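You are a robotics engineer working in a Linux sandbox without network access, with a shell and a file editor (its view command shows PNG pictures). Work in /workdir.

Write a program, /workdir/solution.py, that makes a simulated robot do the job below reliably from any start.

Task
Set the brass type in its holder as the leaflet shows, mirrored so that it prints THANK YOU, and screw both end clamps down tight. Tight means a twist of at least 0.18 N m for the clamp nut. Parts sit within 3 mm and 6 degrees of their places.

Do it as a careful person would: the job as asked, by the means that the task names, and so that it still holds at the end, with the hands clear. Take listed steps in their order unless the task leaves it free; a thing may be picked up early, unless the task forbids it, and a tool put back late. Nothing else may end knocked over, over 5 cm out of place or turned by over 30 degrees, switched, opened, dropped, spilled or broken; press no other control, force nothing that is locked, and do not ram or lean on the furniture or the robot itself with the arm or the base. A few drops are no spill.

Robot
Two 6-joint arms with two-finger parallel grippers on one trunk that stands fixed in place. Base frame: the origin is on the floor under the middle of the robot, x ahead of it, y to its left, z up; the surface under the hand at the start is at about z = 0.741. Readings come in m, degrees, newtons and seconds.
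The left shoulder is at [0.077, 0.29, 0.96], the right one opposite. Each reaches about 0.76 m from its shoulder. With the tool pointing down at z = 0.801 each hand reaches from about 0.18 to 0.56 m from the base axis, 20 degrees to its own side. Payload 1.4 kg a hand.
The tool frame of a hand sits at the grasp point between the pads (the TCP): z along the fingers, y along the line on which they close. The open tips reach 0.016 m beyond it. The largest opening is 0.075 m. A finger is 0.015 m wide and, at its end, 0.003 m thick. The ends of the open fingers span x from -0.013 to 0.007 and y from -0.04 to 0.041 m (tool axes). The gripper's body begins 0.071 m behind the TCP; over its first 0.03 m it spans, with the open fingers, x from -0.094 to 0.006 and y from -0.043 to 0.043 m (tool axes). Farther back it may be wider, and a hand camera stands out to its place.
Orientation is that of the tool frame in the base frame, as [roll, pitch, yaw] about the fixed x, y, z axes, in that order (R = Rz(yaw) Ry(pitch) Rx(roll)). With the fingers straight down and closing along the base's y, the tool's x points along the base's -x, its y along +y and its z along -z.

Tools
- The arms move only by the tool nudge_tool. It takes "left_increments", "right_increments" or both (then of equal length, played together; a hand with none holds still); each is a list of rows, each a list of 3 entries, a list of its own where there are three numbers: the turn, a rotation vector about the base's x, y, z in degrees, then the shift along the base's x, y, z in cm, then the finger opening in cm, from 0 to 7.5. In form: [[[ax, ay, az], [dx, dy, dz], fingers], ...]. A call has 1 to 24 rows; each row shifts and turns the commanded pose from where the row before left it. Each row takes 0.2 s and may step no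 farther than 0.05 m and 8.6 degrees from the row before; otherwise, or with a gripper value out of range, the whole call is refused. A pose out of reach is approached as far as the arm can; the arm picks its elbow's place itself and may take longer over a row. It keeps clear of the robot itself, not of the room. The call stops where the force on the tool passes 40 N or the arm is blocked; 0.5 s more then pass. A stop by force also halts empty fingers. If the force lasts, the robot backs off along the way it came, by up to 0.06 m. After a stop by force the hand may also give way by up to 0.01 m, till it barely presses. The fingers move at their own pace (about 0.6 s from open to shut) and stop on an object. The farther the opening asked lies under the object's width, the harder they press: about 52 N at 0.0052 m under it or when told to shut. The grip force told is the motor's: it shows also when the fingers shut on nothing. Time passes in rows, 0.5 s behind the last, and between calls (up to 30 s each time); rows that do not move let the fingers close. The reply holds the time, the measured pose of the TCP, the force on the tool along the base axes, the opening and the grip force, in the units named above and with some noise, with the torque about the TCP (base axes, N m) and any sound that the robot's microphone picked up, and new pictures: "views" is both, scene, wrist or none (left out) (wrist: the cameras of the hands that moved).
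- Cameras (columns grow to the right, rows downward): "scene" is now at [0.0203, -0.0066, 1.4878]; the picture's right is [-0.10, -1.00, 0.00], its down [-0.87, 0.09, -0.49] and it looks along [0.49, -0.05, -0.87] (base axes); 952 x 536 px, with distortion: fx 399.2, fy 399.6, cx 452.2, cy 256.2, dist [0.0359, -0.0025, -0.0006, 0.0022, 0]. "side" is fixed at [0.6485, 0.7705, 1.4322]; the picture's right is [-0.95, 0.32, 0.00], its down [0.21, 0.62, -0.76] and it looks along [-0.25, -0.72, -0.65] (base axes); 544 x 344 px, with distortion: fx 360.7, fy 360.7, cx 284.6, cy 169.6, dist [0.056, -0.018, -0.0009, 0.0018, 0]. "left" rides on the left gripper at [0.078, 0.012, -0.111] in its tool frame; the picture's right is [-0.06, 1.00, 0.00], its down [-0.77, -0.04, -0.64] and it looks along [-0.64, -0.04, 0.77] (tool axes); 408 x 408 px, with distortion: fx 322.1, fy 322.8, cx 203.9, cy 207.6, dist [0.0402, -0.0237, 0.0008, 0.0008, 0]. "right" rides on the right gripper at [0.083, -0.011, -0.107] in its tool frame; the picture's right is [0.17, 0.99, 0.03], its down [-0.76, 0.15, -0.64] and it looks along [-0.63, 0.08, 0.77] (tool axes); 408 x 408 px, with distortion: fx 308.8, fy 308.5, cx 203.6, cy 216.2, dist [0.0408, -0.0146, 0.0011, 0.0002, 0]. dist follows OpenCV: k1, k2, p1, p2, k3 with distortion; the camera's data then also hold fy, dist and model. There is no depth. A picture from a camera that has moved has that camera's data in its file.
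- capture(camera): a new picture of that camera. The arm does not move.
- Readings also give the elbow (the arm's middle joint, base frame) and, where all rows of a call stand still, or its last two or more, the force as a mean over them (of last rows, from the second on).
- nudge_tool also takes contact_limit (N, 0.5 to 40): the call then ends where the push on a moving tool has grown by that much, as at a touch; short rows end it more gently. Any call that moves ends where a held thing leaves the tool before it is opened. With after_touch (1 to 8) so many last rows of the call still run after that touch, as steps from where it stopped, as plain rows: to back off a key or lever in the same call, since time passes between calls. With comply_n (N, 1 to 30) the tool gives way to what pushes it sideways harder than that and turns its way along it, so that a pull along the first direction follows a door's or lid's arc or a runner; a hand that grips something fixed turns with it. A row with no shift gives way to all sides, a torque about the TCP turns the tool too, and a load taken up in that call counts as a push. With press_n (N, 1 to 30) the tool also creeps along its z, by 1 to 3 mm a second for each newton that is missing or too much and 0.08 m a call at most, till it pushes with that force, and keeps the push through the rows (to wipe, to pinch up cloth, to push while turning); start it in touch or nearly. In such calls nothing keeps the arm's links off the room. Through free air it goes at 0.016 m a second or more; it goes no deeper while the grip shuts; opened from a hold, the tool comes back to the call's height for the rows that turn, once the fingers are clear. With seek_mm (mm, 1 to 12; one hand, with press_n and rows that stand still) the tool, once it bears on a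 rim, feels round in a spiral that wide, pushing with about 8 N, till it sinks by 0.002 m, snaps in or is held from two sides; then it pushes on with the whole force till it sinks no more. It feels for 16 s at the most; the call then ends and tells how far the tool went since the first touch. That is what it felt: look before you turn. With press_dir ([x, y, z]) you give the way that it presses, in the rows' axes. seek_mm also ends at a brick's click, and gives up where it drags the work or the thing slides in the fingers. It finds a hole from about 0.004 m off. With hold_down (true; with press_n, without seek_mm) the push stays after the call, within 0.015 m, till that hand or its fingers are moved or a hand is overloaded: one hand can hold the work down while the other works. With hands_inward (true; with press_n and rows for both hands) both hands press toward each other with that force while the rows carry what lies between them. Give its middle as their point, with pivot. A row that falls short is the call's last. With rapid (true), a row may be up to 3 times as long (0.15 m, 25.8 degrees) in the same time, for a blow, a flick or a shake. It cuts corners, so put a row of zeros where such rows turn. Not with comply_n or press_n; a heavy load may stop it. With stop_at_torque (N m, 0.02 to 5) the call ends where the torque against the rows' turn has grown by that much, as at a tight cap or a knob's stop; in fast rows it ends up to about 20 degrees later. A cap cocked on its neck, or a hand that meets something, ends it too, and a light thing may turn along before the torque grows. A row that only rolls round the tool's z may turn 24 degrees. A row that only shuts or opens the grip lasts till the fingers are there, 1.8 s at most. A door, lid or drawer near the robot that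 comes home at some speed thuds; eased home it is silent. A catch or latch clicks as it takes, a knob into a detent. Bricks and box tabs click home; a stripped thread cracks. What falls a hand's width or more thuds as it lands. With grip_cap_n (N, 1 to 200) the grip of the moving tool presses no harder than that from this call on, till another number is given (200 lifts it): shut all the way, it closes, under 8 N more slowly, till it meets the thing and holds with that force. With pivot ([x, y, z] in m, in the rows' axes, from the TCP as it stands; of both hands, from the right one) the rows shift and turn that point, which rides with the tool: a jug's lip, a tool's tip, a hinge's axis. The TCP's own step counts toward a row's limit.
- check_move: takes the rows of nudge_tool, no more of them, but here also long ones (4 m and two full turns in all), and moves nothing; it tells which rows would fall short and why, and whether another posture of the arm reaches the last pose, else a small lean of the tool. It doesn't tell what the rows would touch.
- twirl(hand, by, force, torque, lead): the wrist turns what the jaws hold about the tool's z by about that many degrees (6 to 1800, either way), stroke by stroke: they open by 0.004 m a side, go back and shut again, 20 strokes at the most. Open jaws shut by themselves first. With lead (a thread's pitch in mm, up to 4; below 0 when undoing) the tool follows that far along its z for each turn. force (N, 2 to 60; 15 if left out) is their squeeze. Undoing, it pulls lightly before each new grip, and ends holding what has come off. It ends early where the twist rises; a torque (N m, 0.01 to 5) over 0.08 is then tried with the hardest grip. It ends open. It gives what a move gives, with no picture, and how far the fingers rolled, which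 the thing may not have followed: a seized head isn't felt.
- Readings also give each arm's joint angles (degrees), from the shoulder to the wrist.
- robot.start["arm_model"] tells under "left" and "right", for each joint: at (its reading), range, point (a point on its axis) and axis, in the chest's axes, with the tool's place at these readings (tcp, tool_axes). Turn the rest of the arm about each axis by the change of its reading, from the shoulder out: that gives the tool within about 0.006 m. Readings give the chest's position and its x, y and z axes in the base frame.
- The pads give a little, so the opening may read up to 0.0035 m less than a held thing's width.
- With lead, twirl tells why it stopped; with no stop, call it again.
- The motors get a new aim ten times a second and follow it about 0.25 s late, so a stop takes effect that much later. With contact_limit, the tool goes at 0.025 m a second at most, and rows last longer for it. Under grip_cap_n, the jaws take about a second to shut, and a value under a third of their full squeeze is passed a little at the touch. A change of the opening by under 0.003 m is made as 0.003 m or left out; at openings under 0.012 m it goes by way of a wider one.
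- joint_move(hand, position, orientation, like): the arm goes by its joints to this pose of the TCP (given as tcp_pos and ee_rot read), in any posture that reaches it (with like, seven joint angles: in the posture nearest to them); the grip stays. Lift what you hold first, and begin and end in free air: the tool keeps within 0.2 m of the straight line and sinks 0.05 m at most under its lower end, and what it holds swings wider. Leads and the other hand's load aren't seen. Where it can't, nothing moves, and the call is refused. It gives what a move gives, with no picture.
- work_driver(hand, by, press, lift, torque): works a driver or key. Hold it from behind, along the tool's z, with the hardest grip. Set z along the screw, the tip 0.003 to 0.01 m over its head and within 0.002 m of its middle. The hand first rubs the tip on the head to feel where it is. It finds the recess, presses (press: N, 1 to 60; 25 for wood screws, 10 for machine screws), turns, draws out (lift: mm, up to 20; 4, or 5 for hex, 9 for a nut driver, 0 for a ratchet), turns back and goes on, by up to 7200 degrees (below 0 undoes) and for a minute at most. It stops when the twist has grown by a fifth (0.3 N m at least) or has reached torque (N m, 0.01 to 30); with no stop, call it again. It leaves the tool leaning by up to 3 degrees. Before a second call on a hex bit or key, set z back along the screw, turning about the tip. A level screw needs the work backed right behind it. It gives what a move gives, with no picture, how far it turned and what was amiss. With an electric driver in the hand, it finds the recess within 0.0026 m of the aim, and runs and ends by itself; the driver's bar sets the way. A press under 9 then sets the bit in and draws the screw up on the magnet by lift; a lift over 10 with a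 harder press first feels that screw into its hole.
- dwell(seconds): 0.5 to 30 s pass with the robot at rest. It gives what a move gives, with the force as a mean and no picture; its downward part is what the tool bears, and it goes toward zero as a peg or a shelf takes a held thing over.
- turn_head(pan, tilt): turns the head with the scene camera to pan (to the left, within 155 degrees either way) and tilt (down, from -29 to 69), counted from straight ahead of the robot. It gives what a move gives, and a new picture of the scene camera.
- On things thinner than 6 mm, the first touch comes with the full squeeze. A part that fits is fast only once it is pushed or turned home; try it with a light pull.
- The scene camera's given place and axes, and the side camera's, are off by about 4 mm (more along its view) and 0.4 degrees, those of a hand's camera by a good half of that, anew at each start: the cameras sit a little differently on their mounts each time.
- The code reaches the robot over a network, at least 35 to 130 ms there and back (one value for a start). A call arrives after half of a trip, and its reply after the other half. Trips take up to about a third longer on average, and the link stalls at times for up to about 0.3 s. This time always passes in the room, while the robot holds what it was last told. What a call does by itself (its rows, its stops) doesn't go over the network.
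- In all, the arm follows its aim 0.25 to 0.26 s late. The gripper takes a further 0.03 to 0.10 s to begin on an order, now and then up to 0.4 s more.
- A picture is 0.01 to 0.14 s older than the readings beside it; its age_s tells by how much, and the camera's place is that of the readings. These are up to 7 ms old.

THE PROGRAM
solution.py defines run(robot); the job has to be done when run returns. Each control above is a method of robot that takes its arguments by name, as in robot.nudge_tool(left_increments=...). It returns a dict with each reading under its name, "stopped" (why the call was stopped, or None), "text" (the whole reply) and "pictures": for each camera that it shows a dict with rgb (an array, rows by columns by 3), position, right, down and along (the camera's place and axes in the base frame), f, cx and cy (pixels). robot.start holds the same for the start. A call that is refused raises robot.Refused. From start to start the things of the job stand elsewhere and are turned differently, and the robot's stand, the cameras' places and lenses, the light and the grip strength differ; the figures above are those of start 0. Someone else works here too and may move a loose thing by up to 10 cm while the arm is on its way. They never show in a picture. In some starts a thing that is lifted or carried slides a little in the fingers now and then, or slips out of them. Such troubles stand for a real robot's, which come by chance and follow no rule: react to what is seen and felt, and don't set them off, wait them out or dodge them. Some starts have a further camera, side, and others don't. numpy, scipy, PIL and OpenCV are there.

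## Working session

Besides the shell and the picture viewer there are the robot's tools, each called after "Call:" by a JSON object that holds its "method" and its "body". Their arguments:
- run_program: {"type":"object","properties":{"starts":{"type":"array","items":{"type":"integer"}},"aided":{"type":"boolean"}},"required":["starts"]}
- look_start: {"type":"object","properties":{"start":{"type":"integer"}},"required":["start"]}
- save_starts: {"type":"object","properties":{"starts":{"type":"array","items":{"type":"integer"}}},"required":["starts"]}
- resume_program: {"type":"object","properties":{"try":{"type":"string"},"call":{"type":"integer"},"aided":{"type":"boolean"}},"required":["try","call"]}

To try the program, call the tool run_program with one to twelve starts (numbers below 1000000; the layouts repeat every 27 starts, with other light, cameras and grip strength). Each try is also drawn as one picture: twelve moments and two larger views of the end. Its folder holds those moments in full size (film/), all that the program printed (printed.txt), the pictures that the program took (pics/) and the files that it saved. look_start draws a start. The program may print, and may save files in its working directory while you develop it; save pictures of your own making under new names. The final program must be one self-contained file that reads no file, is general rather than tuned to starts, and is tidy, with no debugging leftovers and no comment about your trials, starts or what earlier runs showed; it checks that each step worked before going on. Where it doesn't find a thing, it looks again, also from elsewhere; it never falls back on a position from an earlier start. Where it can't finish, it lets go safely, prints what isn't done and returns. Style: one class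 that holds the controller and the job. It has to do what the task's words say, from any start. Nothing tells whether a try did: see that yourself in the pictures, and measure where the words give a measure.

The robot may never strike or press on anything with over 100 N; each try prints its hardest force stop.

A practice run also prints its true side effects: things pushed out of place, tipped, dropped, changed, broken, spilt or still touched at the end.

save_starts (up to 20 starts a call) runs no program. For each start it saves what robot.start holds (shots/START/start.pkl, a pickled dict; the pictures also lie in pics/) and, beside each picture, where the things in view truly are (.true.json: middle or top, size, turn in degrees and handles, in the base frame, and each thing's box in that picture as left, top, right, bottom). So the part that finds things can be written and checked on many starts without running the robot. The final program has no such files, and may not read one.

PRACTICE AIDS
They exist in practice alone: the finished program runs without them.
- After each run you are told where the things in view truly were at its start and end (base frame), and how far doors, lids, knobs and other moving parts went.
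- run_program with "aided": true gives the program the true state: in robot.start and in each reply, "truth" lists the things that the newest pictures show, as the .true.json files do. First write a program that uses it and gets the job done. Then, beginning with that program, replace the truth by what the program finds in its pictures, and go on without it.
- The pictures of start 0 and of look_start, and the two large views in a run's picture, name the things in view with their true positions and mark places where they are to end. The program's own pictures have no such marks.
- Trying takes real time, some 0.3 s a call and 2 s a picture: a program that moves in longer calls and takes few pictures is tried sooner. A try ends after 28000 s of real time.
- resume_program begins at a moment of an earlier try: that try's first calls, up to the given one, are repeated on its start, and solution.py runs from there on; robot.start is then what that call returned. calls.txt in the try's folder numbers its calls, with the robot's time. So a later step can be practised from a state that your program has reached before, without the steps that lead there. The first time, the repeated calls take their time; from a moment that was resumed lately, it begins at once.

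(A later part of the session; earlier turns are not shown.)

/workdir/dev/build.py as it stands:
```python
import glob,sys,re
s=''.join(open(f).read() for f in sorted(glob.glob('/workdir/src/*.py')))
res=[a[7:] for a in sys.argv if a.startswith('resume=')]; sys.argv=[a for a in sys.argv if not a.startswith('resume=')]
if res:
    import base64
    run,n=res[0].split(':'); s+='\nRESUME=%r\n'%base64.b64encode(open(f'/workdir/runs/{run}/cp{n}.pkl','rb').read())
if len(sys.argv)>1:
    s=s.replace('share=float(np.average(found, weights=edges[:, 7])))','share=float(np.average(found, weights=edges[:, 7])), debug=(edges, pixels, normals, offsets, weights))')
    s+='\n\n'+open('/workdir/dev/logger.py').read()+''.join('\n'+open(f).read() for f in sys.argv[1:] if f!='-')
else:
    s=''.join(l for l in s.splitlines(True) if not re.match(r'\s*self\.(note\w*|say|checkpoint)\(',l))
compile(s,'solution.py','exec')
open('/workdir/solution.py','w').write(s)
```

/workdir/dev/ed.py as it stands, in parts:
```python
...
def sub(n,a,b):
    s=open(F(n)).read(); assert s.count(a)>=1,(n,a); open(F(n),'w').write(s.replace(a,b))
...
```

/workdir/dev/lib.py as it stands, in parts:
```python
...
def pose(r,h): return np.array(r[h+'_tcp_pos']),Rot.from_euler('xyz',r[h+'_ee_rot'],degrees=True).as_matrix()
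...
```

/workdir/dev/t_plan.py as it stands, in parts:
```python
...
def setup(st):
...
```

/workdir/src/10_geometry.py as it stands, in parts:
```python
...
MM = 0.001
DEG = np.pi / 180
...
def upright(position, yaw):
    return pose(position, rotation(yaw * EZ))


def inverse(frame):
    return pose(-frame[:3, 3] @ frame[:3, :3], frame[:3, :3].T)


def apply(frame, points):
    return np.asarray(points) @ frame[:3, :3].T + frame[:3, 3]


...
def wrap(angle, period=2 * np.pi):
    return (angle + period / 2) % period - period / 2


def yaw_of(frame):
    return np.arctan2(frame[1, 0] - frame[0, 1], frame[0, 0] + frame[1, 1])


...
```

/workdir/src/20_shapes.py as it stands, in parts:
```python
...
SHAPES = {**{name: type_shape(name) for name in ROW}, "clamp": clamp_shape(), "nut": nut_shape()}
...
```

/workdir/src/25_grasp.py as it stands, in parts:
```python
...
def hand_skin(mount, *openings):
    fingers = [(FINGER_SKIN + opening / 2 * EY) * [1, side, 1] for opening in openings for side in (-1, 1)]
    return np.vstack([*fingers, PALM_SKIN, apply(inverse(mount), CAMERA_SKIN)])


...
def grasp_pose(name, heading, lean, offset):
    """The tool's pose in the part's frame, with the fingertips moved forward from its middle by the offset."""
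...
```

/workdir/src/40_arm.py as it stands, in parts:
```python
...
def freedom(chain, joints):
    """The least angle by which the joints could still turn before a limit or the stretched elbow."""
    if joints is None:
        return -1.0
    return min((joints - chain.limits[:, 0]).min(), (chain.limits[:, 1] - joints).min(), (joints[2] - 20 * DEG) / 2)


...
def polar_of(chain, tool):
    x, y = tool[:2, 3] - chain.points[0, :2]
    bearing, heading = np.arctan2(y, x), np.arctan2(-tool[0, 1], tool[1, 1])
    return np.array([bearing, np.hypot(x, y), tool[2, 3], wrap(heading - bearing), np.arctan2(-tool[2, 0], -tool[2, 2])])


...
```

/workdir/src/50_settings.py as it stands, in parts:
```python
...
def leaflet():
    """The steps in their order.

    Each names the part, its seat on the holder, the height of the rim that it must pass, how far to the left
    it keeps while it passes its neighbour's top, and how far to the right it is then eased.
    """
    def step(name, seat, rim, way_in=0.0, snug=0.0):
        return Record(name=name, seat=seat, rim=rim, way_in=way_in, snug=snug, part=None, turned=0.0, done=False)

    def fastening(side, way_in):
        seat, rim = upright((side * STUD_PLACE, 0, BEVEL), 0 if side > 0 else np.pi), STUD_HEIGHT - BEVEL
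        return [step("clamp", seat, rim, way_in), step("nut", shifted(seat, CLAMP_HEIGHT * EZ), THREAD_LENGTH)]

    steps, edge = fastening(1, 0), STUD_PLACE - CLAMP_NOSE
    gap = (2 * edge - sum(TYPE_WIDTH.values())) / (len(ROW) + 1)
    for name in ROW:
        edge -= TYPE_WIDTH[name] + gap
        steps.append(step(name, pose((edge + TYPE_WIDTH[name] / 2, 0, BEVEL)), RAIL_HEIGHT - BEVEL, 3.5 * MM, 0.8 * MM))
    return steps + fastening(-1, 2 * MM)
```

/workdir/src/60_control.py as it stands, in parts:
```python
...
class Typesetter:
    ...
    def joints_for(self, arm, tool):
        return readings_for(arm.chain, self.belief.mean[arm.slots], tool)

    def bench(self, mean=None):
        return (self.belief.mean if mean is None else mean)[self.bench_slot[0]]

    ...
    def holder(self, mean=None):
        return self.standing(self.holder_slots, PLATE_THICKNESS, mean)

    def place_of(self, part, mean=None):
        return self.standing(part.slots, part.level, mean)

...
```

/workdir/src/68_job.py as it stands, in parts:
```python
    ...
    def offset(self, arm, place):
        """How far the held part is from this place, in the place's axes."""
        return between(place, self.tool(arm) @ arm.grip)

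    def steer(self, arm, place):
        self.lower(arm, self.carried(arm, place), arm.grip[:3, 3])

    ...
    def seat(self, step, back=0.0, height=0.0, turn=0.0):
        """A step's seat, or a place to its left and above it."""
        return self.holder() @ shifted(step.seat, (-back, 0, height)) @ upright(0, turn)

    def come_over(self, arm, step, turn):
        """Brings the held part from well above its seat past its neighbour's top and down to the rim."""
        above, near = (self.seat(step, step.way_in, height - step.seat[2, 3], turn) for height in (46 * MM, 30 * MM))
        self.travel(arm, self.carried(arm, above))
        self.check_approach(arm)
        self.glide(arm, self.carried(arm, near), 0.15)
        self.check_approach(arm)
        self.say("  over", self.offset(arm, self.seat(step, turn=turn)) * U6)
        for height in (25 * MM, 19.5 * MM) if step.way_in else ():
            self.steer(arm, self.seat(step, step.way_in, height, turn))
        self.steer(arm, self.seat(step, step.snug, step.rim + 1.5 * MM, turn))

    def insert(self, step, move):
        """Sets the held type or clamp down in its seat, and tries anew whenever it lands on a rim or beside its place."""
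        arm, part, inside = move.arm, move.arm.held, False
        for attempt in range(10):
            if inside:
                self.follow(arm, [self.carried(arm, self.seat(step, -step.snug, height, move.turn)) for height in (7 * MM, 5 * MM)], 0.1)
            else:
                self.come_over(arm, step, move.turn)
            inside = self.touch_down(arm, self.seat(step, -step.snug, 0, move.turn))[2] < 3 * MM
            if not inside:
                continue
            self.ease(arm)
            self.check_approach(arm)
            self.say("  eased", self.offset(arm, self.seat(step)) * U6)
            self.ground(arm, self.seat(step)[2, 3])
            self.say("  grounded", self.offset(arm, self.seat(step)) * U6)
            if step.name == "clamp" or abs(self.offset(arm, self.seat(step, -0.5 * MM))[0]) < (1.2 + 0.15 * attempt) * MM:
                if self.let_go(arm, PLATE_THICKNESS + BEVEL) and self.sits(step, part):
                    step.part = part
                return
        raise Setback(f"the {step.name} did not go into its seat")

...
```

```bash
cd /workdir/dev; cat ed.py; sed -i 's/(note\\w\*|say)/(note\\w*|say|checkpoint)/' t_plan.py; grep -n "checkpoint" t_plan.py | cut -c1-80; ls ../shots | tr '\n' ' '; (timeout 560 python3 t_plan.py 6 7 8 9 10 11 12 13 14 15 > /tmp/p1.txt 2>&1 &) ; timeout 560 python3 t_plan.py 16 17 18 19 20 21 22 23 24 25 26 > /tmp/p2.txt 2>&1; sleep 5; cat /tmp/p1.txt /tmp/p2.txt
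```

```text
import glob
def F(n): return glob.glob(f'/workdir/src/{n}_*')[0]
def sub(n,a,b):
    s=open(F(n)).read(); assert s.count(a)>=1,(n,a); open(F(n),'w').write(s.replace(a,b))
def cut(n,a,b,new):
    s=open(F(n)).read(); i=s.index(a); j=s.index(b,i) if b else len(s); open(F(n),'w').write(s[:i]+new+s[j:])
3:exec(''.join(l for l in src.splitlines(True) if not re.match(r'\s*self\.(note\
0 1 10 11 12 13 14 15 16 17 18 19 2 20 21 22 23 24 25 26 27 3 39 4 5 6 66 7 8 9 6 12s cl:l29+0(2) nu:r29+0(5) T:l22+0(1) H:l29-4(3) A:l5+0(2) N:l5+0(1) K:l5+2(1) he:l36+0:l15+0(1) Y:l22+2(2) O:l15+0(1) U:l15-6(2) cl:l15+0(0) nu:r47+0:l15+0(1)
7 13s cl:l47+0(8) nu:r29+0(5) T:l42+0(5) H:l36-4(5) A:l36-4(4) N:r47-7s:l29-4(4) K:l15+0:l29-6(3) he:l29-2s(4) Y:l22-6(2) O:l22-6(2) U:l5+0(2) cl:FAIL nu:l15+0(1)
8 13s cl:r15+0(0) nu:r15+0(1) T:l55-7:r15+0(0) H:r22+2(2) A:l22-6(2) N:l22-6(2) K:r15+2(1) he:r15+0:r22+0(1) Y:r22+2(2) O:l15-7(2) U:l5-7(3) cl:l15+0(0) nu:r15+0:l15+0(1)
9 15s cl:r15+0:r15+0(1) nu:l36+0(5) T:l29+0(3) H:l22-6(2) A:r29+4(3) N:l22-6(2) K:l5+2(2) he:l36+0:l15-4(1) Y:l29+0:l5+0(1) O:l15+0(1) U:r22+0:l15+2(1) cl:l15+0(0) nu:l15+0(1)
10 12s cl:l29+0(2) nu:l22+0(2) T:l15+0:r15+0(0) H:r29+4(3) A:r22+2(1) N:l15-6(2) K:l15-7(2) he:r29+2(2) Y:l15-6s(3) O:l22-6(2) U:l15-6(2) cl:l15+0(2) nu:r15+0:l15+0(1)
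11 18s cl:r22+0(3) nu:r22+0(2) T:r15+0:r22+0(3) H:r29+4(4) A:r29+4(5) N:l51+0:r29+4(5) K:l36+0:r36+6(6) he:l42-2(7) Y:r36+4(7) O:r15+0:l36-4(5) U:r42+0:l36-4(4) cl:r29+0:l29+0(2) nu:l29+0(3)
12 17s cl:r22+0(1) nu:l15+0:r22+0(2) T:r29+0(2) H:FAIL A:r36+0(3) N:l29+0:r36+4(5) K:r36+6(7) he:l36+0:l36-2(5) Y:l29-4s(6) O:r15+0:l29-4(3) U:l22+0:l29-4(3) cl:l22+0(1) nu:l36+0(4)
13 12s cl:r29+0:r15+0(0) nu:r15+0(1) T:l29+0(2) H:l15-6(2) A:r22+0:r15+2(1) N:r15+2(1) K:l22-7(2) he:l15-4(1) Y:l5+0(1) O:r29+0(3) U:l15+2(1) cl:l15+0(0) nu:l15+0(1)
14 15s cl:r5+0(2) nu:r15+0(1) T:l29+0:r15+0(0) H:r15+2(1) A:r22+0:r15+2(1) N:l29-4(3) K:l22+0:l15-7(2) he:r29+2(2) Y:r29+4(3) O:l15-6(1) U:l5+0s(3) cl:l15+0(0) nu:r15+0:l15+0(1)
15 12s cl:r15+0(0) nu:r15+0(1) T:l15+0(1) H:r15+2(1) A:l15-6(1) N:l29-4(3) K:l15+6:r15+2(1) he:l29-2(2) Y:l15-6s(3) O:r29+0(2) U:l15-6(2) cl:l15+0(0) nu:l22+0(1)
16 14s cl:r15+0(0) nu:r15+0(1) T:l29+0(2) H:l29-4(3) A:l15+0:r15+2(1) N:r22+2(1) K:r15+0:r15+2(1) he:r5+0(3) Y:l15-6(2) O:r22+0(1) U:r22+2(1) cl:l15+0(0) nu:r15+0:l15+0(1)
17 17s cl:r22+0(1) nu:r15+0(2) T:r36+0s(6) H:l29-4(3) A:l29-4(3) N:l22-6(2) K:r36+0:l22-7(2) he:r29+0:l22-4(1) Y:l5+0(1) O:r15+0:l5+0(1) U:l29+0:l15+2(1) cl:r47+0s:l15+0(0) nu:l15+0(1)
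18 20s cl:r15+0(0) nu:r15+0(1) T:r15+0:r15+0(0) H:l29-4(2) A:r15+2(1) N:l22-6(2) K:l15+0:r15+2(1) he:l15+0:r22+0(1) Y:r47+4:r22+2(1) O:l15-6(1) U:r15+0:l15-6(2) cl:r22+0:l15+0(0) nu:l15+0(1)
19 14s cl:l22+0(1) nu:l15+0(2) T:r15+0:l15+0(1) H:l15-6(2) A:l15-6(2) N:l5+0(1) K:r42+0:l15+2(1) he:l15+0(0) Y:l15+2(1) O:l36-4(4) U:r15+0:l15+2(1) cl:l29+0(2) nu:l15+0(1)
20 14s cl:r15+0(0) nu:r15+0(1) T:r22+0(1) H:l15-6(2) A:l22-6(2) N:l15-6(2) K:l15+0:l15-7(2) he:l15+2:l15-4(1) Y:l15-6(2) O:r47+0:l15-6(1) U:l29-4(3) cl:l22+0s(2) nu:l29+0(2)
21 no holder
22 13s cl:r15+0(0) nu:r29+0(3) T:l29+0:r15+0(0) H:r22+2(1) A:r22+2(1) N:l15-6(2) K:l5+2(2) he:r29+2(3) Y:l5+0(1) O:l15+0(1) U:l15-6(2) cl:r15+0:l15+0(0) nu:l15+0(1)
23 11s cl:r29+0(2) nu:r15+0(1) T:l22+0s(2) H:r15+2(1) A:l15-6(2) N:l22-6(2) K:r22+2(2) he:r29+2(2) Y:l29-4(3) O:r36+4(4) U:l29+0:l15-6(2) cl:l15+0(1) nu:l22+0(2)
24 14s cl:r15+0(0) nu:l22+0(3) T:r15+0(0) H:l15-6(2) A:r22+2(1) N:r22+2(2) K:l15-7(2) he:l22+0:l15-4(1) Y:l15-6(2) O:l36-4(4) U:l15-6(2) cl:r15+0:l15+0(0) nu:l22+0(1)
25 15s cl:l29+0:r15+0(0) nu:r15+0(1) T:l15+0(1) H:r22+2(1) A:r15+0:l15-6(1) N:r22+2(2) K:r29+4(3) he:l15+0:l15-4(1) Y:l15-6(2) O:l15-6(1) U:l22-6(2) cl:l15+0(0) nu:r15+0:l15+0(1)
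26 16s cl:r5+0(1) nu:r22+0(1) T:r22+0:r15+0(0) H:l22-6(2) A:r15+2(1) N:l22-6(2) K:r15+2(1) he:l15+0:r15+0(0) Y:r22+0:r22+2(1) O:l15-6(1) U:r36+4(5) cl:r36+0(3) nu:r15+0:l15+0(1)
```

```bash
cd /workdir/dev; python3 - <<'E'
import sys; sys.argv=['x']
from t_plan import *
np.set_printoptions(precision=3,suppress=True,linewidth=200)
rows=[]
for st in list(range(28))+[39,66]:
    s=setup(st)
    if s is None: continue
    for p in s.parts:
        P=s.place_of(p); c=apply(P,SHAPES[p.name].box.mean(0))
        r=[polar_of(a.chain,pose(c))[:2] for a in s.arms]; k=int(np.argmin([x[1] for x in r]))
        if r[k][1]>0.6: rows.append((r[k][1],st,p.name,s.arms[k].hand,c[:2].round(3),round(wrap(yaw_of(P)-r[k][0],np.pi)/DEG),apply(inverse(s.holder()),c)[:2].round(3),round(r[1-k][1],3),round(wrap(yaw_of(P)-r[1-k][0],np.pi)/DEG)))
for r in sorted(rows,key=lambda r:-r[0]): print(round(r[0],3),*r[1:])
print(s.arms[0].chain.points,s.arms[0].chain.limits/DEG)
E
```

```text
0.704 12 H left [0.706 0.021] -24 [-0.007  0.157] 0.721 -73
0.704 39 H left [0.706 0.021] -24 [-0.024  0.156] 0.721 -73
0.704 66 H left [0.706 0.021] -24 [-0.024  0.153] 0.721 -73
0.694 8 T right [ 0.695 -0.02 ] 32 [0.016 0.214] 0.711 83
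0.687 7 clamp left [0.68  0.005] 83 [0.076 0.121] 0.691 32
0.674 7 N right [ 0.699 -0.086] 63 [0.169 0.134] 0.747 -67
0.669 6 nut right [ 0.697 -0.096] 85 [0.221 0.172] 0.75 -45
0.659 11 N left [0.671 0.053] 56 [-0.106  0.128] 0.705 4
0.657 17 clamp right [ 0.693 -0.123] -52 [0.177 0.177] 0.761 -2
0.652 4 heart right [ 0.642 -0.007] 47 [0.064 0.156] 0.658 -78
0.646 18 Y left [0.641 0.017] 42 [-0.008  0.17 ] 0.662 -13
0.644 3 K left [0.65  0.042] -63 [0.073 0.201] 0.682 63
0.634 11 U right [ 0.692 -0.249] 19 [0.196 0.112] 0.837 65
0.623 19 O left [0.612 0.012] -14 [0.156 0.107] 0.634 -71
0.616 9 nut left [0.615 0.033] 77 [0.034 0.104] 0.647 20
0.613 11 K left [0.631 0.076] -22 [-0.134  0.091] 0.684 -76
0.613 5 K right [ 0.599 -0.009] -20 [0.122 0.119] 0.621 38
0.612 19 K right [ 0.623 -0.06 ] 46 [0.228 0.116] 0.668 -78
0.607 17 K right [ 0.632 -0.097] 74 [0.153 0.116] 0.696 -51
0.605 12 heart left [0.645 0.146] 66 [-0.129  0.09 ] 0.736 14
0.605 39 heart left [0.645 0.146] 66 [-0.142  0.082] 0.736 14
0.605 66 heart left [0.645 0.146] 66 [-0.145  0.085] 0.736 14
0.603 6 heart left [0.637 0.124] 76 [0.003 0.107] 0.716 23
0.602 17 T right [ 0.59  -0.015] 60 [0.073 0.071] 0.617 -61
0.601 23 Y left [0.62  0.081] 14 [-0.025  0.145] 0.678 -41
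0.601 24 O left [0.615 0.069] -27 [-0.015  0.144] 0.666 -84
0.6 17 heart right [ 0.611 -0.062] -87 [0.119 0.094] 0.659 -31
[[0.06  0.3   0.919]
 [0.079 0.293 0.96 ]
 [0.153 0.268 1.212]
 [0.392 0.185 1.203]
 [0.43  0.172 1.13 ]
 [0.393 0.185 1.094]] [[-148.  173.]
 [ -88.  118.]
 [   2.  175.]
 [ -88.   88.]
 [   2.  178.]
 [-118.  118.]]
```

Call:
{"method": "look_start", "body": {"start": 7}}

```text
t: 0.0
left_tcp_pos: [0.335, 0.2095, 0.9588]
left_ee_rot: [-179.9, 0.1, -179.9]
left_force: [0.0, -0.2, -0.8]
left_wrist_torque: [-0.01, -0.01, -0.01]
left_width: 0.0751
left_finger_force: 0.1
left_joint angles: [15.8, 13.0, 0.0, 94.8, 72.0, 89.9, 15.9]
left_elbow: [0.1371, 0.278, 1.2171]
right_tcp_pos: [0.2919, -0.4165, 0.9949]
right_ee_rot: [-179.2, -0.4, 180.0]
right_force: [0.1, -0.2, -0.8]
right_wrist_torque: [0.0, 0.01, -0.01]
right_width: 0.0751
right_finger_force: 0.0
right_joint angles: [-22.4, 6.1, 0.0, 94.8, 79.2, 90.8, -22.4]
right_elbow: [0.1041, -0.318, 1.223]
chest position: [-0.0001, -0.0, 0.96]
chest axes: [[1.0, -0.0002, 0.0], [0.0002, 1.0, 0.0], [0.0, 0.0, 1.0]]
head pan, tilt: [0.0, 53.8]
pictures: runs/033_start7/pics/000_scene.png, runs/033_start7/pics/000_right.png, runs/033_start7/pics/000_left.png, runs/033_start7/pics/000_side.png
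```

View /workdir/runs/033_start7/pics/000_scene.png

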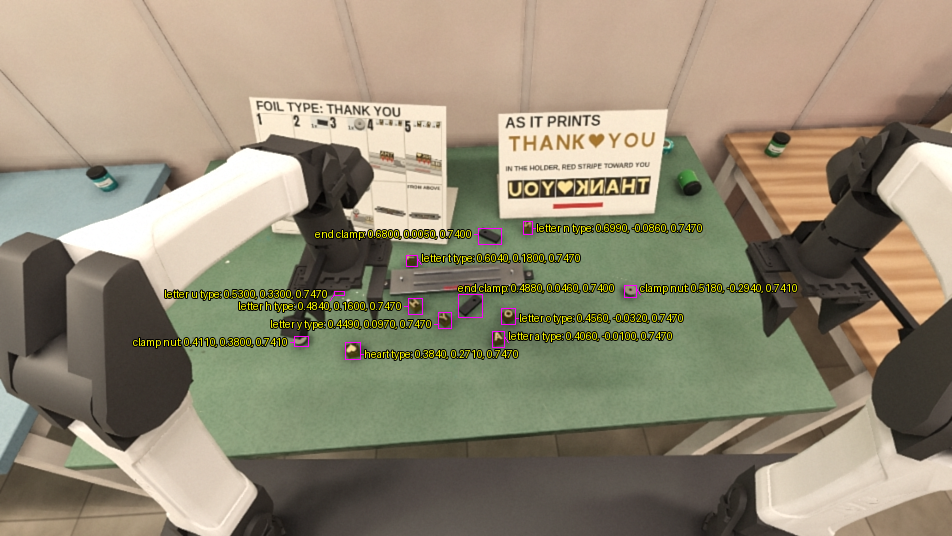

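```bash
cd /workdir/dev; python3 - <<'E'
import sys; sys.argv=['x']
from t_plan import *
np.set_printoptions(precision=0,suppress=True,linewidth=200)
s=setup(12); a=s.arms[0]
# max reach of fingertips for radial lean + yaw about vertical (closing line horizontal)
print('rel heading ->',list(range(0,61,10)))
for lean in (30,42,47,51,55,60,65,70,75):
    row=[]
    for h in range(0,61,10):
        best=0
        for r in np.arange(0.5,0.85,0.004):
            g=grasp_pose('H',h*DEG,lean*DEG,0); T=upright((a.chain.points[0,0]+r,a.chain.points[0,1],s.bench()),0)@g
            if freedom(a.chain,s.joints_for(a,T))>3*DEG: best=r
        row.append(best*1e3)
    pts=apply(T,hand_skin(a.mount,0.035)); 
    print(lean,np.array(row),'low',round((pts[:,2].min()-s.bench())*1e3,1), 'cam', round((apply(T,inverse(a.mount)[:3,3])[2]-s.bench())*1e3))
E
```

```text
rel heading -> [0, 10, 20, 30, 40, 50, 60]
30 [616. 616. 612. 604. 596. 584. 572.] low 11.1 cam 79
42 [664. 664. 656. 648. 632. 616. 592.] low 11.1 cam 50
47 [684. 684. 676. 664. 648. 628. 600.] low 11.1 cam 37
51 [700. 696. 688. 676. 660. 636. 608.] low 11.1 cam 27
55 [712. 708. 700. 688. 668. 644. 612.] low 0.9 cam 16
60 [728. 724. 716. 700. 680. 656. 620.] low -13.7 cam 3
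65 [740. 736. 728. 712. 692. 664. 628.] low -28.4 cam -10
70 [748. 748. 736. 724. 700. 672. 636.] low -42.8 cam -23
75 [756. 752. 744. 728. 708. 680. 644.] low -56.8 cam -35
```

```bash
cd /workdir/dev; python3 - <<'E'
from ed import *
sub(50,"3.5 * MM, 0.8 * MM))","3.5 * MM, 0.4 * MM))")
sub(68,"self.offset(arm, self.seat(step, -0.5 * MM))[0]","self.offset(arm, self.seat(step))[0]")
sub(68,"self.steer(arm, self.seat(step, step.snug, step.rim + 1.5 * MM, turn))","self.steer(arm, self.seat(step, 2 * step.snug, step.rim + 1.5 * MM, turn))")
E
cd ..; python3 dev/build.py -
```

```text
(no output)
```

Call:
{"method": "run_program", "body": {"starts": [29,35,36,37,40,41,42,43,44,45,46,48], "aided": true}}

```text
start 29: the program ran to its end; ended at 1691 s after 1205 calls; force stops 0; side effects: none; picture: runs/034_start29/film.png
truly, at the start (base frame, m): letter t type middle [0.328, -0.044, 0.753], turned 154.0 degrees; letter h type middle [0.581, 0.067, 0.753], turned 82.0 degrees; letter a type middle [0.425, -0.025, 0.753], turned -116.0 degrees; letter n type middle [0.61, -0.333, 0.753], turned -32.0 degrees; letter k type middle [0.437, -0.252, 0.753], turned -79.0 degrees; heart type middle [0.556, -0.146, 0.753], turned 53.0 degrees; letter y type middle [0.403, 0.05, 0.753], turned -108.0 degrees; letter o type middle [0.335, 0.004, 0.753], turned 135.0 degrees; letter u type middle [0.625, -0.171, 0.753], turned 36.0 degrees; end clamp middle [0.348, -0.296, 0.747], turned 103.0 degrees; end clamp middle [0.505, 0.29, 0.747], turned 108.0 degrees; clamp nut middle [0.607, -0.396, 0.747], turned 67.0 degrees; clamp nut middle [0.529, -0.283, 0.747], turned -168.0 degrees
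truly, at the end (base frame, m): letter t type middle [0.482, -0.114, 0.765], turned -90.0 degrees; letter h type middle [0.482, -0.097, 0.765], turned -90.0 degrees; letter a type middle [0.483, -0.08, 0.765], turned -90.0 degrees; letter n type middle [0.482, -0.062, 0.765], turned 90.0 degrees; letter k type middle [0.483, -0.045, 0.765], turned -90.0 degrees; heart type middle [0.482, -0.026, 0.765], turned -90.0 degrees; letter y type middle [0.483, -0.006, 0.765], turned -90.0 degrees; letter o type middle [0.483, 0.013, 0.765], turned -91.0 degrees; letter u type middle [0.483, 0.032, 0.765], turned -90.0 degrees; end clamp middle [0.481, -0.147, 0.759], turned -90.0 degrees; end clamp middle [0.483, 0.068, 0.759], turned 89.0 degrees; clamp nut middle [0.483, 0.08, 0.77], turned -13.0 degrees; clamp nut middle [0.482, -0.16, 0.77], turned 10.0 degrees
calls 1205 pics 159 t 1691 real 1759 cpu 35

start 35: the program ran to its end; ended at 476 s after 229 calls; force stops 0; side effects: none; picture: runs/034_start35/film.png
truly, at the start (base frame, m): letter t type middle [0.695, -0.02, 0.753], turned 56.0 degrees; letter h type middle [0.571, -0.057, 0.753], turned 4.0 degrees; letter a type middle [0.478, 0.292, 0.753], turned 24.0 degrees; letter n type middle [0.55, 0.035, 0.753], turned 6.0 degrees; letter k type middle [0.378, -0.095, 0.753], turned 120.0 degrees; heart type middle [0.571, -0.18, 0.753], turned 38.0 degrees; letter y type middle [0.366, 0.054, 0.753], turned 128.0 degrees; letter o type middle [0.516, 0.168, 0.753], turned -70.0 degrees; letter u type middle [0.394, 0.241, 0.753], turned 104.0 degrees; end clamp middle [0.569, -0.383, 0.746], turned 156.0 degrees; end clamp middle [0.539, 0.277, 0.746], turned -139.0 degrees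; clamp nut middle [0.413, -0.211, 0.747], turned -16.0 degrees; clamp nut middle [0.503, -0.393, 0.747], turned 163.0 degrees; proof card middle [0.725, -0.271, 0.848], turned -93.0 degrees
truly, at the end (base frame, m): letter t type middle [0.695, -0.02, 0.753], turned 56.0 degrees; letter h type middle [0.571, -0.057, 0.753], turned 4.0 degrees; letter a type middle [0.478, 0.292, 0.753], turned 24.0 degrees; letter n type middle [0.619, -0.027, 0.753], turned 14.0 degrees; letter k type middle [0.378, -0.095, 0.753], turned 120.0 degrees; heart type middle [0.571, -0.18, 0.753], turned 38.0 degrees; letter y type middle [0.366, 0.054, 0.753], turned 128.0 degrees; letter o type middle [0.516, 0.168, 0.753], turned -70.0 degrees; letter u type middle [0.394, 0.241, 0.753], turned 104.0 degrees; end clamp middle [0.479, -0.109, 0.758], turned -91.0 degrees; end clamp middle [0.539, 0.277, 0.746], turned -139.0 degrees; clamp nut middle [0.478, -0.121, 0.77], turned 164.0 degrees; clamp nut middle [0.503, -0.393, 0.747], turned 163.0 degrees
T: no grasp was found for the T
T: no grasp was found for the T
T: no grasp was found for the T
T: no grasp was found for the T
T: no grasp was found for the T
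T: no grasp was found for the T
T: no grasp was found for the T
T: no grasp was found for the T
calls 229 pics 47 t 476 real 520 cpu 22

start 36: the program ran to its end; ended at 1699 s after 1131 calls; force stops 0; side effects: none; picture: runs/034_start36/film.png
truly, at the start (base frame, m): letter t type middle [0.628, 0.182, 0.743], turned 36.0 degrees; letter h type middle [0.448, 0.338, 0.743], turned 159.0 degrees; letter a type middle [0.267, -0.108, 0.743], turned -46.0 degrees; letter n type middle [0.429, 0.129, 0.743], turned -136.0 degrees; letter k type middle [0.474, 0.49, 0.743], turned 160.0 degrees; heart type middle [0.646, 0.294, 0.743], turned 134.0 degrees; letter y type middle [0.616, 0.103, 0.743], turned 140.0 degrees; letter o type middle [0.548, 0.412, 0.743], turned 36.0 degrees; letter u type middle [0.565, -0.098, 0.743], turned -11.0 degrees; end clamp middle [0.552, -0.227, 0.736], turned -10.0 degrees; end clamp middle [0.562, 0.289, 0.736], turned 105.0 degrees; clamp nut middle [0.615, 0.033, 0.737], turned 51.0 degrees; clamp nut middle [0.374, 0.087, 0.737], turned 29.0 degrees
truly, at the end (base frame, m): letter t type middle [0.499, 0.0, 0.755], turned -96.0 degrees; letter h type middle [0.501, 0.016, 0.755], turned 84.0 degrees; letter a type middle [0.502, 0.034, 0.755], turned -96.0 degrees; letter n type middle [0.504, 0.052, 0.755], turned 84.0 degrees; letter k type middle [0.506, 0.069, 0.755], turned -96.0 degrees; heart type middle [0.508, 0.087, 0.755], turned -96.0 degrees; letter y type middle [0.51, 0.107, 0.755], turned -96.0 degrees; letter o type middle [0.512, 0.127, 0.755], turned 84.0 degrees; letter u type middle [0.514, 0.145, 0.755], turned -96.0 degrees; end clamp middle [0.517, 0.179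, 0.748], turned 84.0 degrees; end clamp middle [0.495, -0.033, 0.748], turned -96.0 degrees; clamp nut middle [0.519, 0.192, 0.76], turned -25.0 degrees; clamp nut middle [0.494, -0.046, 0.76], turned 173.0 degrees; glitter jar middle [0.669, -0.531, 0.752], turned -74.0 degrees
calls 1131 pics 154 t 1699 real 1775 cpu 36

start 37: the program ran to its end; ended at 1590 s after 1073 calls; force stops 0; side effects: none; picture: runs/034_start37/film.png
truly, at the start (base frame, m): letter t type middle [0.556, 0.156, 0.759], turned 125.0 degrees; letter h type middle [0.578, -0.007, 0.759], turned -147.0 degrees; letter a type middle [0.312, 0.038, 0.759], turned -41.0 degrees; letter n type middle [0.376, 0.391, 0.759], turned 104.0 degrees; letter k type middle [0.339, 0.297, 0.759], turned 83.0 degrees; heart type middle [0.359, 0.129, 0.759], turned 164.0 degrees; letter y type middle [0.44, 0.259, 0.759], turned -131.0 degrees; letter o type middle [0.571, 0.086, 0.759], turned 141.0 degrees; letter u type middle [0.528, 0.206, 0.759], turned -14.0 degrees; end clamp middle [0.265, -0.131, 0.752], turned -151.0 degrees; end clamp middle [0.503, 0.061, 0.752], turned -37.0 degrees; clamp nut middle [0.564, 0.444, 0.753], turned -96.0 degrees; clamp nut middle [0.512, -0.265, 0.753], turned 121.0 degrees; proof card middle [0.637, -0.239, 0.854], turned -82.0 degrees
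truly, at the end (base frame, m): letter t type middle [0.442, 0.009, 0.771], turned -84.0 degrees; letter h type middle [0.439, 0.026, 0.771], turned -84.0 degrees; letter a type middle [0.438, 0.043, 0.771], turned -84.0 degrees; letter n type middle [0.436, 0.061, 0.771], turned -84.0 degrees; letter k type middle [0.434, 0.078, 0.771], turned -84.0 degrees; heart type middle [0.432, 0.097, 0.771], turned -84.0 degrees; letter y type middle [0.429, 0.118, 0.771], turned -84.0 degrees; letter o type middle [0.427, 0.136, 0.771], turned 96.0 degrees; letter u type middle [0.426, 0.154, 0.771], turned -84.0 degrees; end clamp middle [0.423, 0.189, 0.764], turned 96.0 degrees; end clamp middle [0.445, -0.024, 0.764], turned -84.0 degrees; clamp nut middle [0.446, -0.037, 0.776], turned 108.0 degrees; clamp nut middle [0.421, 0.201, 0.776], turned 51.0 degrees; proof card middle [0.637, -0.239, 0.854], turned -82.0 degrees
A: the A is not where it was
calls 1073 pics 149 t 1590 real 1679 cpu 36

start 40: the program ran to its end; ended at 1655 s after 1061 calls; force stops 0; side effects: none; picture: runs/034_start40/film.png
truly, at the start (base frame, m): letter t type middle [0.551, -0.04, 0.743], turned -19.0 degrees; letter h type middle [0.582, 0.216, 0.743], turned 169.0 degrees; letter a type middle [0.59, -0.289, 0.743], turned -13.0 degrees; letter n type middle [0.537, -0.138, 0.743], turned 17.0 degrees; letter k type middle [0.557, 0.136, 0.743], turned 25.0 degrees; heart type middle [0.534, 0.076, 0.743], turned 13.0 degrees; letter y type middle [0.328, -0.075, 0.743], turned 80.0 degrees; letter o type middle [0.574, -0.005, 0.743], turned 24.0 degrees; letter u type middle [0.32, 0.031, 0.743], turned 95.0 degrees; end clamp middle [0.593,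 -0.104, 0.737], turned 25.0 degrees; end clamp middle [0.431, 0.302, 0.737], turned -125.0 degrees; clamp nut middle [0.52, -0.293, 0.738], turned -168.0 degrees; clamp nut middle [0.349, -0.019, 0.738], turned 49.0 degrees
truly, at the end (base frame, m): letter t type middle [0.445, -0.04, 0.755], turned -95.0 degrees; letter h type middle [0.446, -0.023, 0.755], turned 85.0 degrees; letter a type middle [0.447, -0.005, 0.755], turned -95.0 degrees; letter n type middle [0.449, 0.013, 0.755], turned 85.0 degrees; letter k type middle [0.45, 0.03, 0.755], turned -94.0 degrees; heart type middle [0.451, 0.049, 0.755], turned -94.0 degrees; letter y type middle [0.453, 0.069, 0.755], turned -94.0 degrees; letter o type middle [0.454, 0.088, 0.755], turned 86.0 degrees; letter u type middle [0.456, 0.107, 0.755], turned -94.0 degrees; end clamp middle [0.458, 0.142, 0.749], turned 86.0 degrees; end clamp middle [0.442, -0.073, 0.749], turned -94.0 degrees; clamp nut middle [0.441, -0.085, 0.761], turned 25.0 degrees; clamp nut middle [0.459, 0.154, 0.761], turned -66.0 degrees; glitter jar middle [0.627, -0.559, 0.753], turned -150.0 degrees
clamp: stopped in row 7 (right hand): the held thing left the tool; the commanded pose is now the measured one
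nut: stopped in row 5 (right hand): the held thing left the tool; the commanded pose is now the measured one
calls 1061 pics 154 t 1655 real 1682 cpu 42

start 41: the program ran to its end; ended at 1727 s after 1215 calls; force stops 0; side effects: none; picture: runs/034_start41/film.png
truly, at the start (base frame, m): letter t type middle [0.638, 0.343, 0.755], turned 99.0 degrees; letter h type middle [0.327, -0.001, 0.755], turned -42.0 degrees; letter a type middle [0.539, -0.058, 0.755], turned 46.0 degrees; letter n type middle [0.604, 0.104, 0.755], turned -154.0 degrees; letter k type middle [0.548, 0.059, 0.755], turned 167.0 degrees; heart type middle [0.389, 0.027, 0.755], turned 174.0 degrees; letter y type middle [0.593, -0.346, 0.755], turned 155.0 degrees; letter o type middle [0.456, 0.367, 0.755], turned -98.0 degrees; letter u type middle [0.315, -0.068, 0.755], turned -1.0 degrees; end clamp middle [0.431, -0.236, 0.749], turned 74.0 degrees; end clamp middle [0.523, 0.17, 0.749], turned -61.0 degrees; clamp nut middle [0.316, 0.14, 0.75], turned 100.0 degrees; clamp nut middle [0.417, -0.303, 0.75], turned 4.0 degrees
truly, at the end (base frame, m): letter t type middle [0.451, -0.01, 0.767], turned -92.0 degrees; letter h type middle [0.452, 0.007, 0.767], turned 88.0 degrees; letter a type middle [0.453, 0.024, 0.767], turned -92.0 degrees; letter n type middle [0.453, 0.042, 0.767], turned 88.0 degrees; letter k type middle [0.454, 0.059, 0.767], turned -92.0 degrees; heart type middle [0.455, 0.078, 0.767], turned -93.0 degrees; letter y type middle [0.456, 0.098, 0.767], turned -93.0 degrees; letter o type middle [0.456, 0.118, 0.767], turned 87.0 degrees; letter u type middle [0.457, 0.136, 0.767], turned -92.0 degrees; end clamp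 middle [0.459, 0.171, 0.761], turned 87.0 degrees; end clamp middle [0.45, -0.043, 0.761], turned -93.0 degrees; clamp nut middle [0.449, -0.055, 0.773], turned -172.0 degrees; clamp nut middle [0.417, -0.303, 0.75], turned 4.0 degrees
nut: no grasp was found for the nut
nut: no grasp was found for the nut
nut: no grasp was found for the nut
nut: no grasp was found for the nut
nut: no grasp was found for the nut
nut: no grasp was found for the nut
nut: no grasp was found for the nut
nut: no grasp was found for the nut
calls 1215 pics 238 t 1727 real 1784 cpu 71

start 42: the program ran to its end; ended at 1411 s after 908 calls; force stops 0; side effects: none; picture: runs/034_start42/film.png
truly, at the start (base frame, m): letter t type middle [0.504, 0.357, 0.752], turned 118.0 degrees; letter h type middle [0.531, -0.263, 0.752], turned -51.0 degrees; letter a type middle [0.569, 0.316, 0.752], turned -42.0 degrees; letter n type middle [0.604, 0.073, 0.752], turned 148.0 degrees; letter k type middle [0.496, 0.056, 0.752], turned -59.0 degrees; heart type middle [0.567, 0.043, 0.752], turned -53.0 degrees; letter y type middle [0.515, 0.137, 0.752], turned -135.0 degrees; letter o type middle [0.452, -0.166, 0.752], turned 132.0 degrees; letter u type middle [0.377, -0.046, 0.752], turned 16.0 degrees; end clamp middle [0.36, 0.097, 0.746], turned -135.0 degrees; end clamp middle [0.492, 0.257, 0.746], turned 67.0 degrees; clamp nut middle [0.513, -0.033, 0.746], turned 70.0 degrees; clamp nut middle [0.324, -0.183, 0.746], turned -83.0 degrees; leaflet middle [0.752, 0.278, 0.873], turned -89.0 degrees
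truly, at the end (base frame, m): letter t type middle [0.443, -0.041, 0.764], turned -86.0 degrees; letter h type middle [0.442, -0.024, 0.764], turned 94.0 degrees; letter a type middle [0.441, -0.007, 0.764], turned -86.0 degrees; letter n type middle [0.439, 0.013, 0.764], turned 93.0 degrees; letter k type middle [0.438, 0.03, 0.764], turned -87.0 degrees; heart type middle [0.437, 0.049, 0.764], turned -87.0 degrees; letter y type middle [0.436, 0.068, 0.764], turned -87.0 degrees; letter o type middle [0.434, 0.087, 0.764], turned -87.0 degrees; letter u type middle [0.433, 0.106, 0.764], turned -87.0 degrees; end clamp middle [0.445, -0.074, 0.758], turned -86.0 degrees; end clamp middle [0.431, 0.141, 0.758], turned 94.0 degrees; clamp nut middle [0.43, 0.153, 0.769], turned 1.0 degrees; clamp nut middle [0.446, -0.086, 0.769], turned 85.0 degrees
calls 908 pics 126 t 1410 real 1481 cpu 28

start 43: the program ran to its end; ended at 1535 s after 1063 calls; force stops 0; side effects: none; picture: runs/034_start43/film.png
truly, at the start (base frame, m): letter t type middle [0.533, 0.342, 0.752], turned -50.0 degrees; letter h type middle [0.447, 0.2, 0.752], turned 169.0 degrees; letter a type middle [0.371, 0.108, 0.752], turned 94.0 degrees; letter n type middle [0.592, -0.194, 0.752], turned 162.0 degrees; letter k type middle [0.527, -0.057, 0.752], turned 24.0 degrees; heart type middle [0.321, -0.265, 0.752], turned 175.0 degrees; letter y type middle [0.538, 0.17, 0.752], turned -63.0 degrees; letter o type middle [0.352, -0.051, 0.752], turned -169.0 degrees; letter u type middle [0.372, 0.044, 0.752], turned -93.0 degrees; end clamp middle [0.509, -0.405, 0.745], turned 145.0 degrees; end clamp middle [0.299, 0.14, 0.745], turned 89.0 degrees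; clamp nut middle [0.35, -0.091, 0.746], turned 53.0 degrees; clamp nut middle [0.461, -0.328, 0.746], turned 38.0 degrees; proof card middle [0.746, -0.237, 0.847], turned -94.0 degrees
truly, at the end (base frame, m): letter t type middle [0.451, -0.092, 0.764], turned -92.0 degrees; letter h type middle [0.452, -0.075, 0.764], turned 88.0 degrees; letter a type middle [0.452, -0.058, 0.764], turned -92.0 degrees; letter n type middle [0.453, -0.04, 0.764], turned -92.0 degrees; letter k type middle [0.453, -0.023, 0.764], turned -92.0 degrees; heart type middle [0.454, -0.003, 0.764], turned -92.0 degrees; letter y type middle [0.454, 0.016, 0.764], turned -92.0 degrees; letter o type middle [0.455, 0.036, 0.764], turned -92.0 degrees; letter u type middle [0.455, 0.056, 0.764], turned -92.0 degrees; end clamp middle [0.45, -0.125, 0.757], turned -92.0 degrees; end clamp middle [0.456, 0.09, 0.757], turned 88.0 degrees; clamp nut middle [0.45, -0.137, 0.769], turned -105.0 degrees; clamp nut middle [0.457, 0.102, 0.769], turned -58.0 degrees; glitter jar middle [0.626, -0.604, 0.768], turned -88.0 degrees
calls 1063 pics 142 t 1535 real 1587 cpu 35

start 44: the program ran to its end; ended at 1878 s after 1273 calls; force stops 0; side effects: none; picture: runs/034_start44/film.png
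truly, at the start (base frame, m): letter t type middle [0.59, -0.015, 0.744], turned -92.0 degrees; letter h type middle [0.436, 0.405, 0.744], turned -6.0 degrees; letter a type middle [0.425, -0.01, 0.744], turned -72.0 degrees; letter n type middle [0.358, 0.242, 0.744], turned 49.0 degrees; letter k type middle [0.632, -0.097, 0.744], turned -86.0 degrees; heart type middle [0.611, -0.062, 0.744], turned 116.0 degrees; letter y type middle [0.419, 0.126, 0.744], turned 64.0 degrees; letter o type middle [0.467, -0.134, 0.744], turned 1.0 degrees; letter u type middle [0.622, 0.39, 0.744], turned -150.0 degrees; end clamp middle [0.547, -0.184, 0.738], turned 178.0 degrees; end clamp middle [0.693, -0.123, 0.738], turned -36.0 degrees; clamp nut middle [0.332, 0.128, 0.738], turned 9.0 degrees; clamp nut middle [0.426, 0.073, 0.738], turned -16.0 degrees
truly, at the end (base frame, m): letter t type middle [0.526, -0.012, 0.756], turned -90.0 degrees; letter h type middle [0.525, 0.004, 0.756], turned -90.0 degrees; letter a type middle [0.525, 0.022, 0.756], turned -90.0 degrees; letter n type middle [0.526, 0.041, 0.756], turned -89.0 degrees; letter k type middle [0.525, 0.059, 0.756], turned -90.0 degrees; heart type middle [0.525, 0.077, 0.756], turned -90.0 degrees; letter y type middle [0.525, 0.097, 0.756], turned -90.0 degrees; letter o type middle [0.525, 0.115, 0.756], turned 90.0 degrees; letter u type middle [0.525, 0.134, 0.756], turned -90.0 degrees; end clamp middle [0.526, -0.046, 0.75], turned -90.0 degrees; end clamp middle [0.525, 0.169, 0.75], turned 90.0 degrees; clamp nut middle [0.525, -0.058, 0.761], turned 145.0 degrees; clamp nut middle [0.525, 0.182, 0.761], turned -106.0 degrees
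clamp: the clamp was not gripped
calls 1273 pics 163 t 1878 real 1877 cpu 39

start 45: the program ran to its end; ended at 1792 s after 1188 calls; force stops 0; side effects: none; picture: runs/034_start45/film.png
truly, at the start (base frame, m): letter t type middle [0.487, -0.284, 0.756], turned -21.0 degrees; letter h type middle [0.369, 0.298, 0.756], turned -29.0 degrees; letter a type middle [0.358, 0.028, 0.756], turned -157.0 degrees; letter n type middle [0.558, 0.228, 0.756], turned 163.0 degrees; letter k type middle [0.317, 0.07, 0.756], turned 103.0 degrees; heart type middle [0.515, 0.054, 0.756], turned -91.0 degrees; letter y type middle [0.641, 0.017, 0.756], turned -164.0 degrees; letter o type middle [0.325, 0.122, 0.756], turned 133.0 degrees; letter u type middle [0.374, -0.189, 0.756], turned 50.0 degrees; end clamp middle [0.351, -0.31, 0.75], turned 133.0 degrees; end clamp middle [0.534, -0.035, 0.75], turned -129.0 degrees; clamp nut middle [0.402, -0.333, 0.751], turned 17.0 degrees; clamp nut middle [0.392, 0.228, 0.751], turned 144.0 degrees; proof card middle [0.752, -0.263, 0.851], turned -110.0 degrees
truly, at the end (base frame, m): letter t type middle [0.467, -0.07, 0.768], turned -92.0 degrees; letter h type middle [0.468, -0.053, 0.768], turned -91.0 degrees; letter a type middle [0.468, -0.036, 0.768], turned -91.0 degrees; letter n type middle [0.469, -0.018, 0.768], turned 89.0 degrees; letter k type middle [0.469, -0.001, 0.768], turned -91.0 degrees; heart type middle [0.47, 0.018, 0.768], turned -91.0 degrees; letter y type middle [0.47, 0.038, 0.768], turned -93.0 degrees; letter o type middle [0.47, 0.059, 0.768], turned 88.0 degrees; letter u type middle [0.471, 0.077, 0.768], turned -92.0 degrees; end clamp middle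 [0.467, -0.103, 0.762], turned -91.0 degrees; end clamp middle [0.472, 0.111, 0.762], turned 89.0 degrees; clamp nut middle [0.466, -0.115, 0.774], turned -138.0 degrees; clamp nut middle [0.472, 0.124, 0.774], turned 54.0 degrees
calls 1188 pics 163 t 1792 real 1863 cpu 41

start 46: the program ran to its end; ended at 1606 s after 1046 calls; force stops 0; side effects: none; picture: runs/034_start46/film.png
truly, at the start (base frame, m): letter t type middle [0.516, -0.186, 0.758], turned -96.0 degrees; letter h type middle [0.568, 0.42, 0.758], turned 157.0 degrees; letter a type middle [0.523, 0.33, 0.758], turned -74.0 degrees; letter n type middle [0.405, 0.328, 0.758], turned 40.0 degrees; letter k type middle [0.623, -0.06, 0.758], turned 69.0 degrees; heart type middle [0.393, 0.145, 0.758], turned 166.0 degrees; letter y type middle [0.408, 0.034, 0.758], turned 151.0 degrees; letter o type middle [0.612, 0.012, 0.758], turned 138.0 degrees; letter u type middle [0.538, -0.095, 0.758], turned 150.0 degrees; end clamp middle [0.359, -0.141, 0.752], turned -96.0 degrees; end clamp middle [0.624, 0.397, 0.752], turned 50.0 degrees; clamp nut middle [0.553, 0.132, 0.753], turned -99.0 degrees; clamp nut middle [0.438, -0.067, 0.753], turned 13.0 degrees
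truly, at the end (base frame, m): letter t type middle [0.507, 0.073, 0.77], turned -88.0 degrees; letter h type middle [0.507, 0.09, 0.77], turned 92.0 degrees; letter a type middle [0.506, 0.107, 0.77], turned -88.0 degrees; letter n type middle [0.505, 0.125, 0.77], turned 92.0 degrees; letter k type middle [0.505, 0.142, 0.77], turned -88.0 degrees; heart type middle [0.504, 0.161, 0.77], turned -88.0 degrees; letter y type middle [0.504, 0.181, 0.77], turned -88.0 degrees; letter o type middle [0.503, 0.2, 0.77], turned 92.0 degrees; letter u type middle [0.503, 0.219, 0.77], turned -88.0 degrees; end clamp middle [0.508, 0.04, 0.764], turned -88.0 degrees; end clamp middle [0.502, 0.253, 0.764], turned 92.0 degrees; clamp nut middle [0.509, 0.027, 0.776], turned 78.0 degrees; clamp nut middle [0.501, 0.266, 0.776], turned -28.0 degrees
clamp: the clamp is not where it was
T: the T is not where it was
calls 1046 pics 154 t 1606 real 1652 cpu 40

start 48: the program ran to its end; ended at 1594 s after 1037 calls; force stops 0; side effects: none; picture: runs/034_start48/film.png
truly, at the start (base frame, m): letter t type middle [0.413, -0.019, 0.753], turned 171.0 degrees; letter h type middle [0.594, -0.08, 0.753], turned -137.0 degrees; letter a type middle [0.62, 0.002, 0.753], turned 68.0 degrees; letter n type middle [0.555, 0.081, 0.753], turned -11.0 degrees; letter k type middle [0.364, 0.13, 0.753], turned -44.0 degrees; heart type middle [0.414, 0.021, 0.753], turned -14.0 degrees; letter y type middle [0.596, 0.316, 0.753], turned -64.0 degrees; letter o type middle [0.354, 0.304, 0.753], turned -117.0 degrees; letter u type middle [0.338, -0.151, 0.753], turned 162.0 degrees; end clamp middle [0.439, -0.355, 0.747], turned 115.0 degrees; end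 clamp middle [0.441, -0.246, 0.747], turned -144.0 degrees; clamp nut middle [0.491, 0.406, 0.747], turned -136.0 degrees; clamp nut middle [0.619, -0.136, 0.747], turned 90.0 degrees
truly, at the end (base frame, m): letter t type middle [0.483, -0.03, 0.765], turned -90.0 degrees; letter h type middle [0.483, -0.013, 0.765], turned -90.0 degrees; letter a type middle [0.483, 0.005, 0.765], turned -90.0 degrees; letter n type middle [0.483, 0.024, 0.765], turned -91.0 degrees; letter k type middle [0.483, 0.041, 0.765], turned -91.0 degrees; heart type middle [0.483, 0.06, 0.765], turned -90.0 degrees; letter y type middle [0.483, 0.081, 0.765], turned -90.0 degrees; letter o type middle [0.484, 0.099, 0.765], turned 90.0 degrees; letter u type middle [0.484, 0.117, 0.765], turned -91.0 degrees; end clamp middle [0.484, 0.151, 0.759], turned 89.0 degrees; end clamp middle [0.483, -0.063, 0.759], turned -90.0 degrees; clamp nut middle [0.483, 0.164, 0.77], turned 131.0 degrees; clamp nut middle [0.483, -0.075, 0.77], turned 12.0 degrees
calls 1037 pics 144 t 1594 real 1630 cpu 34
```

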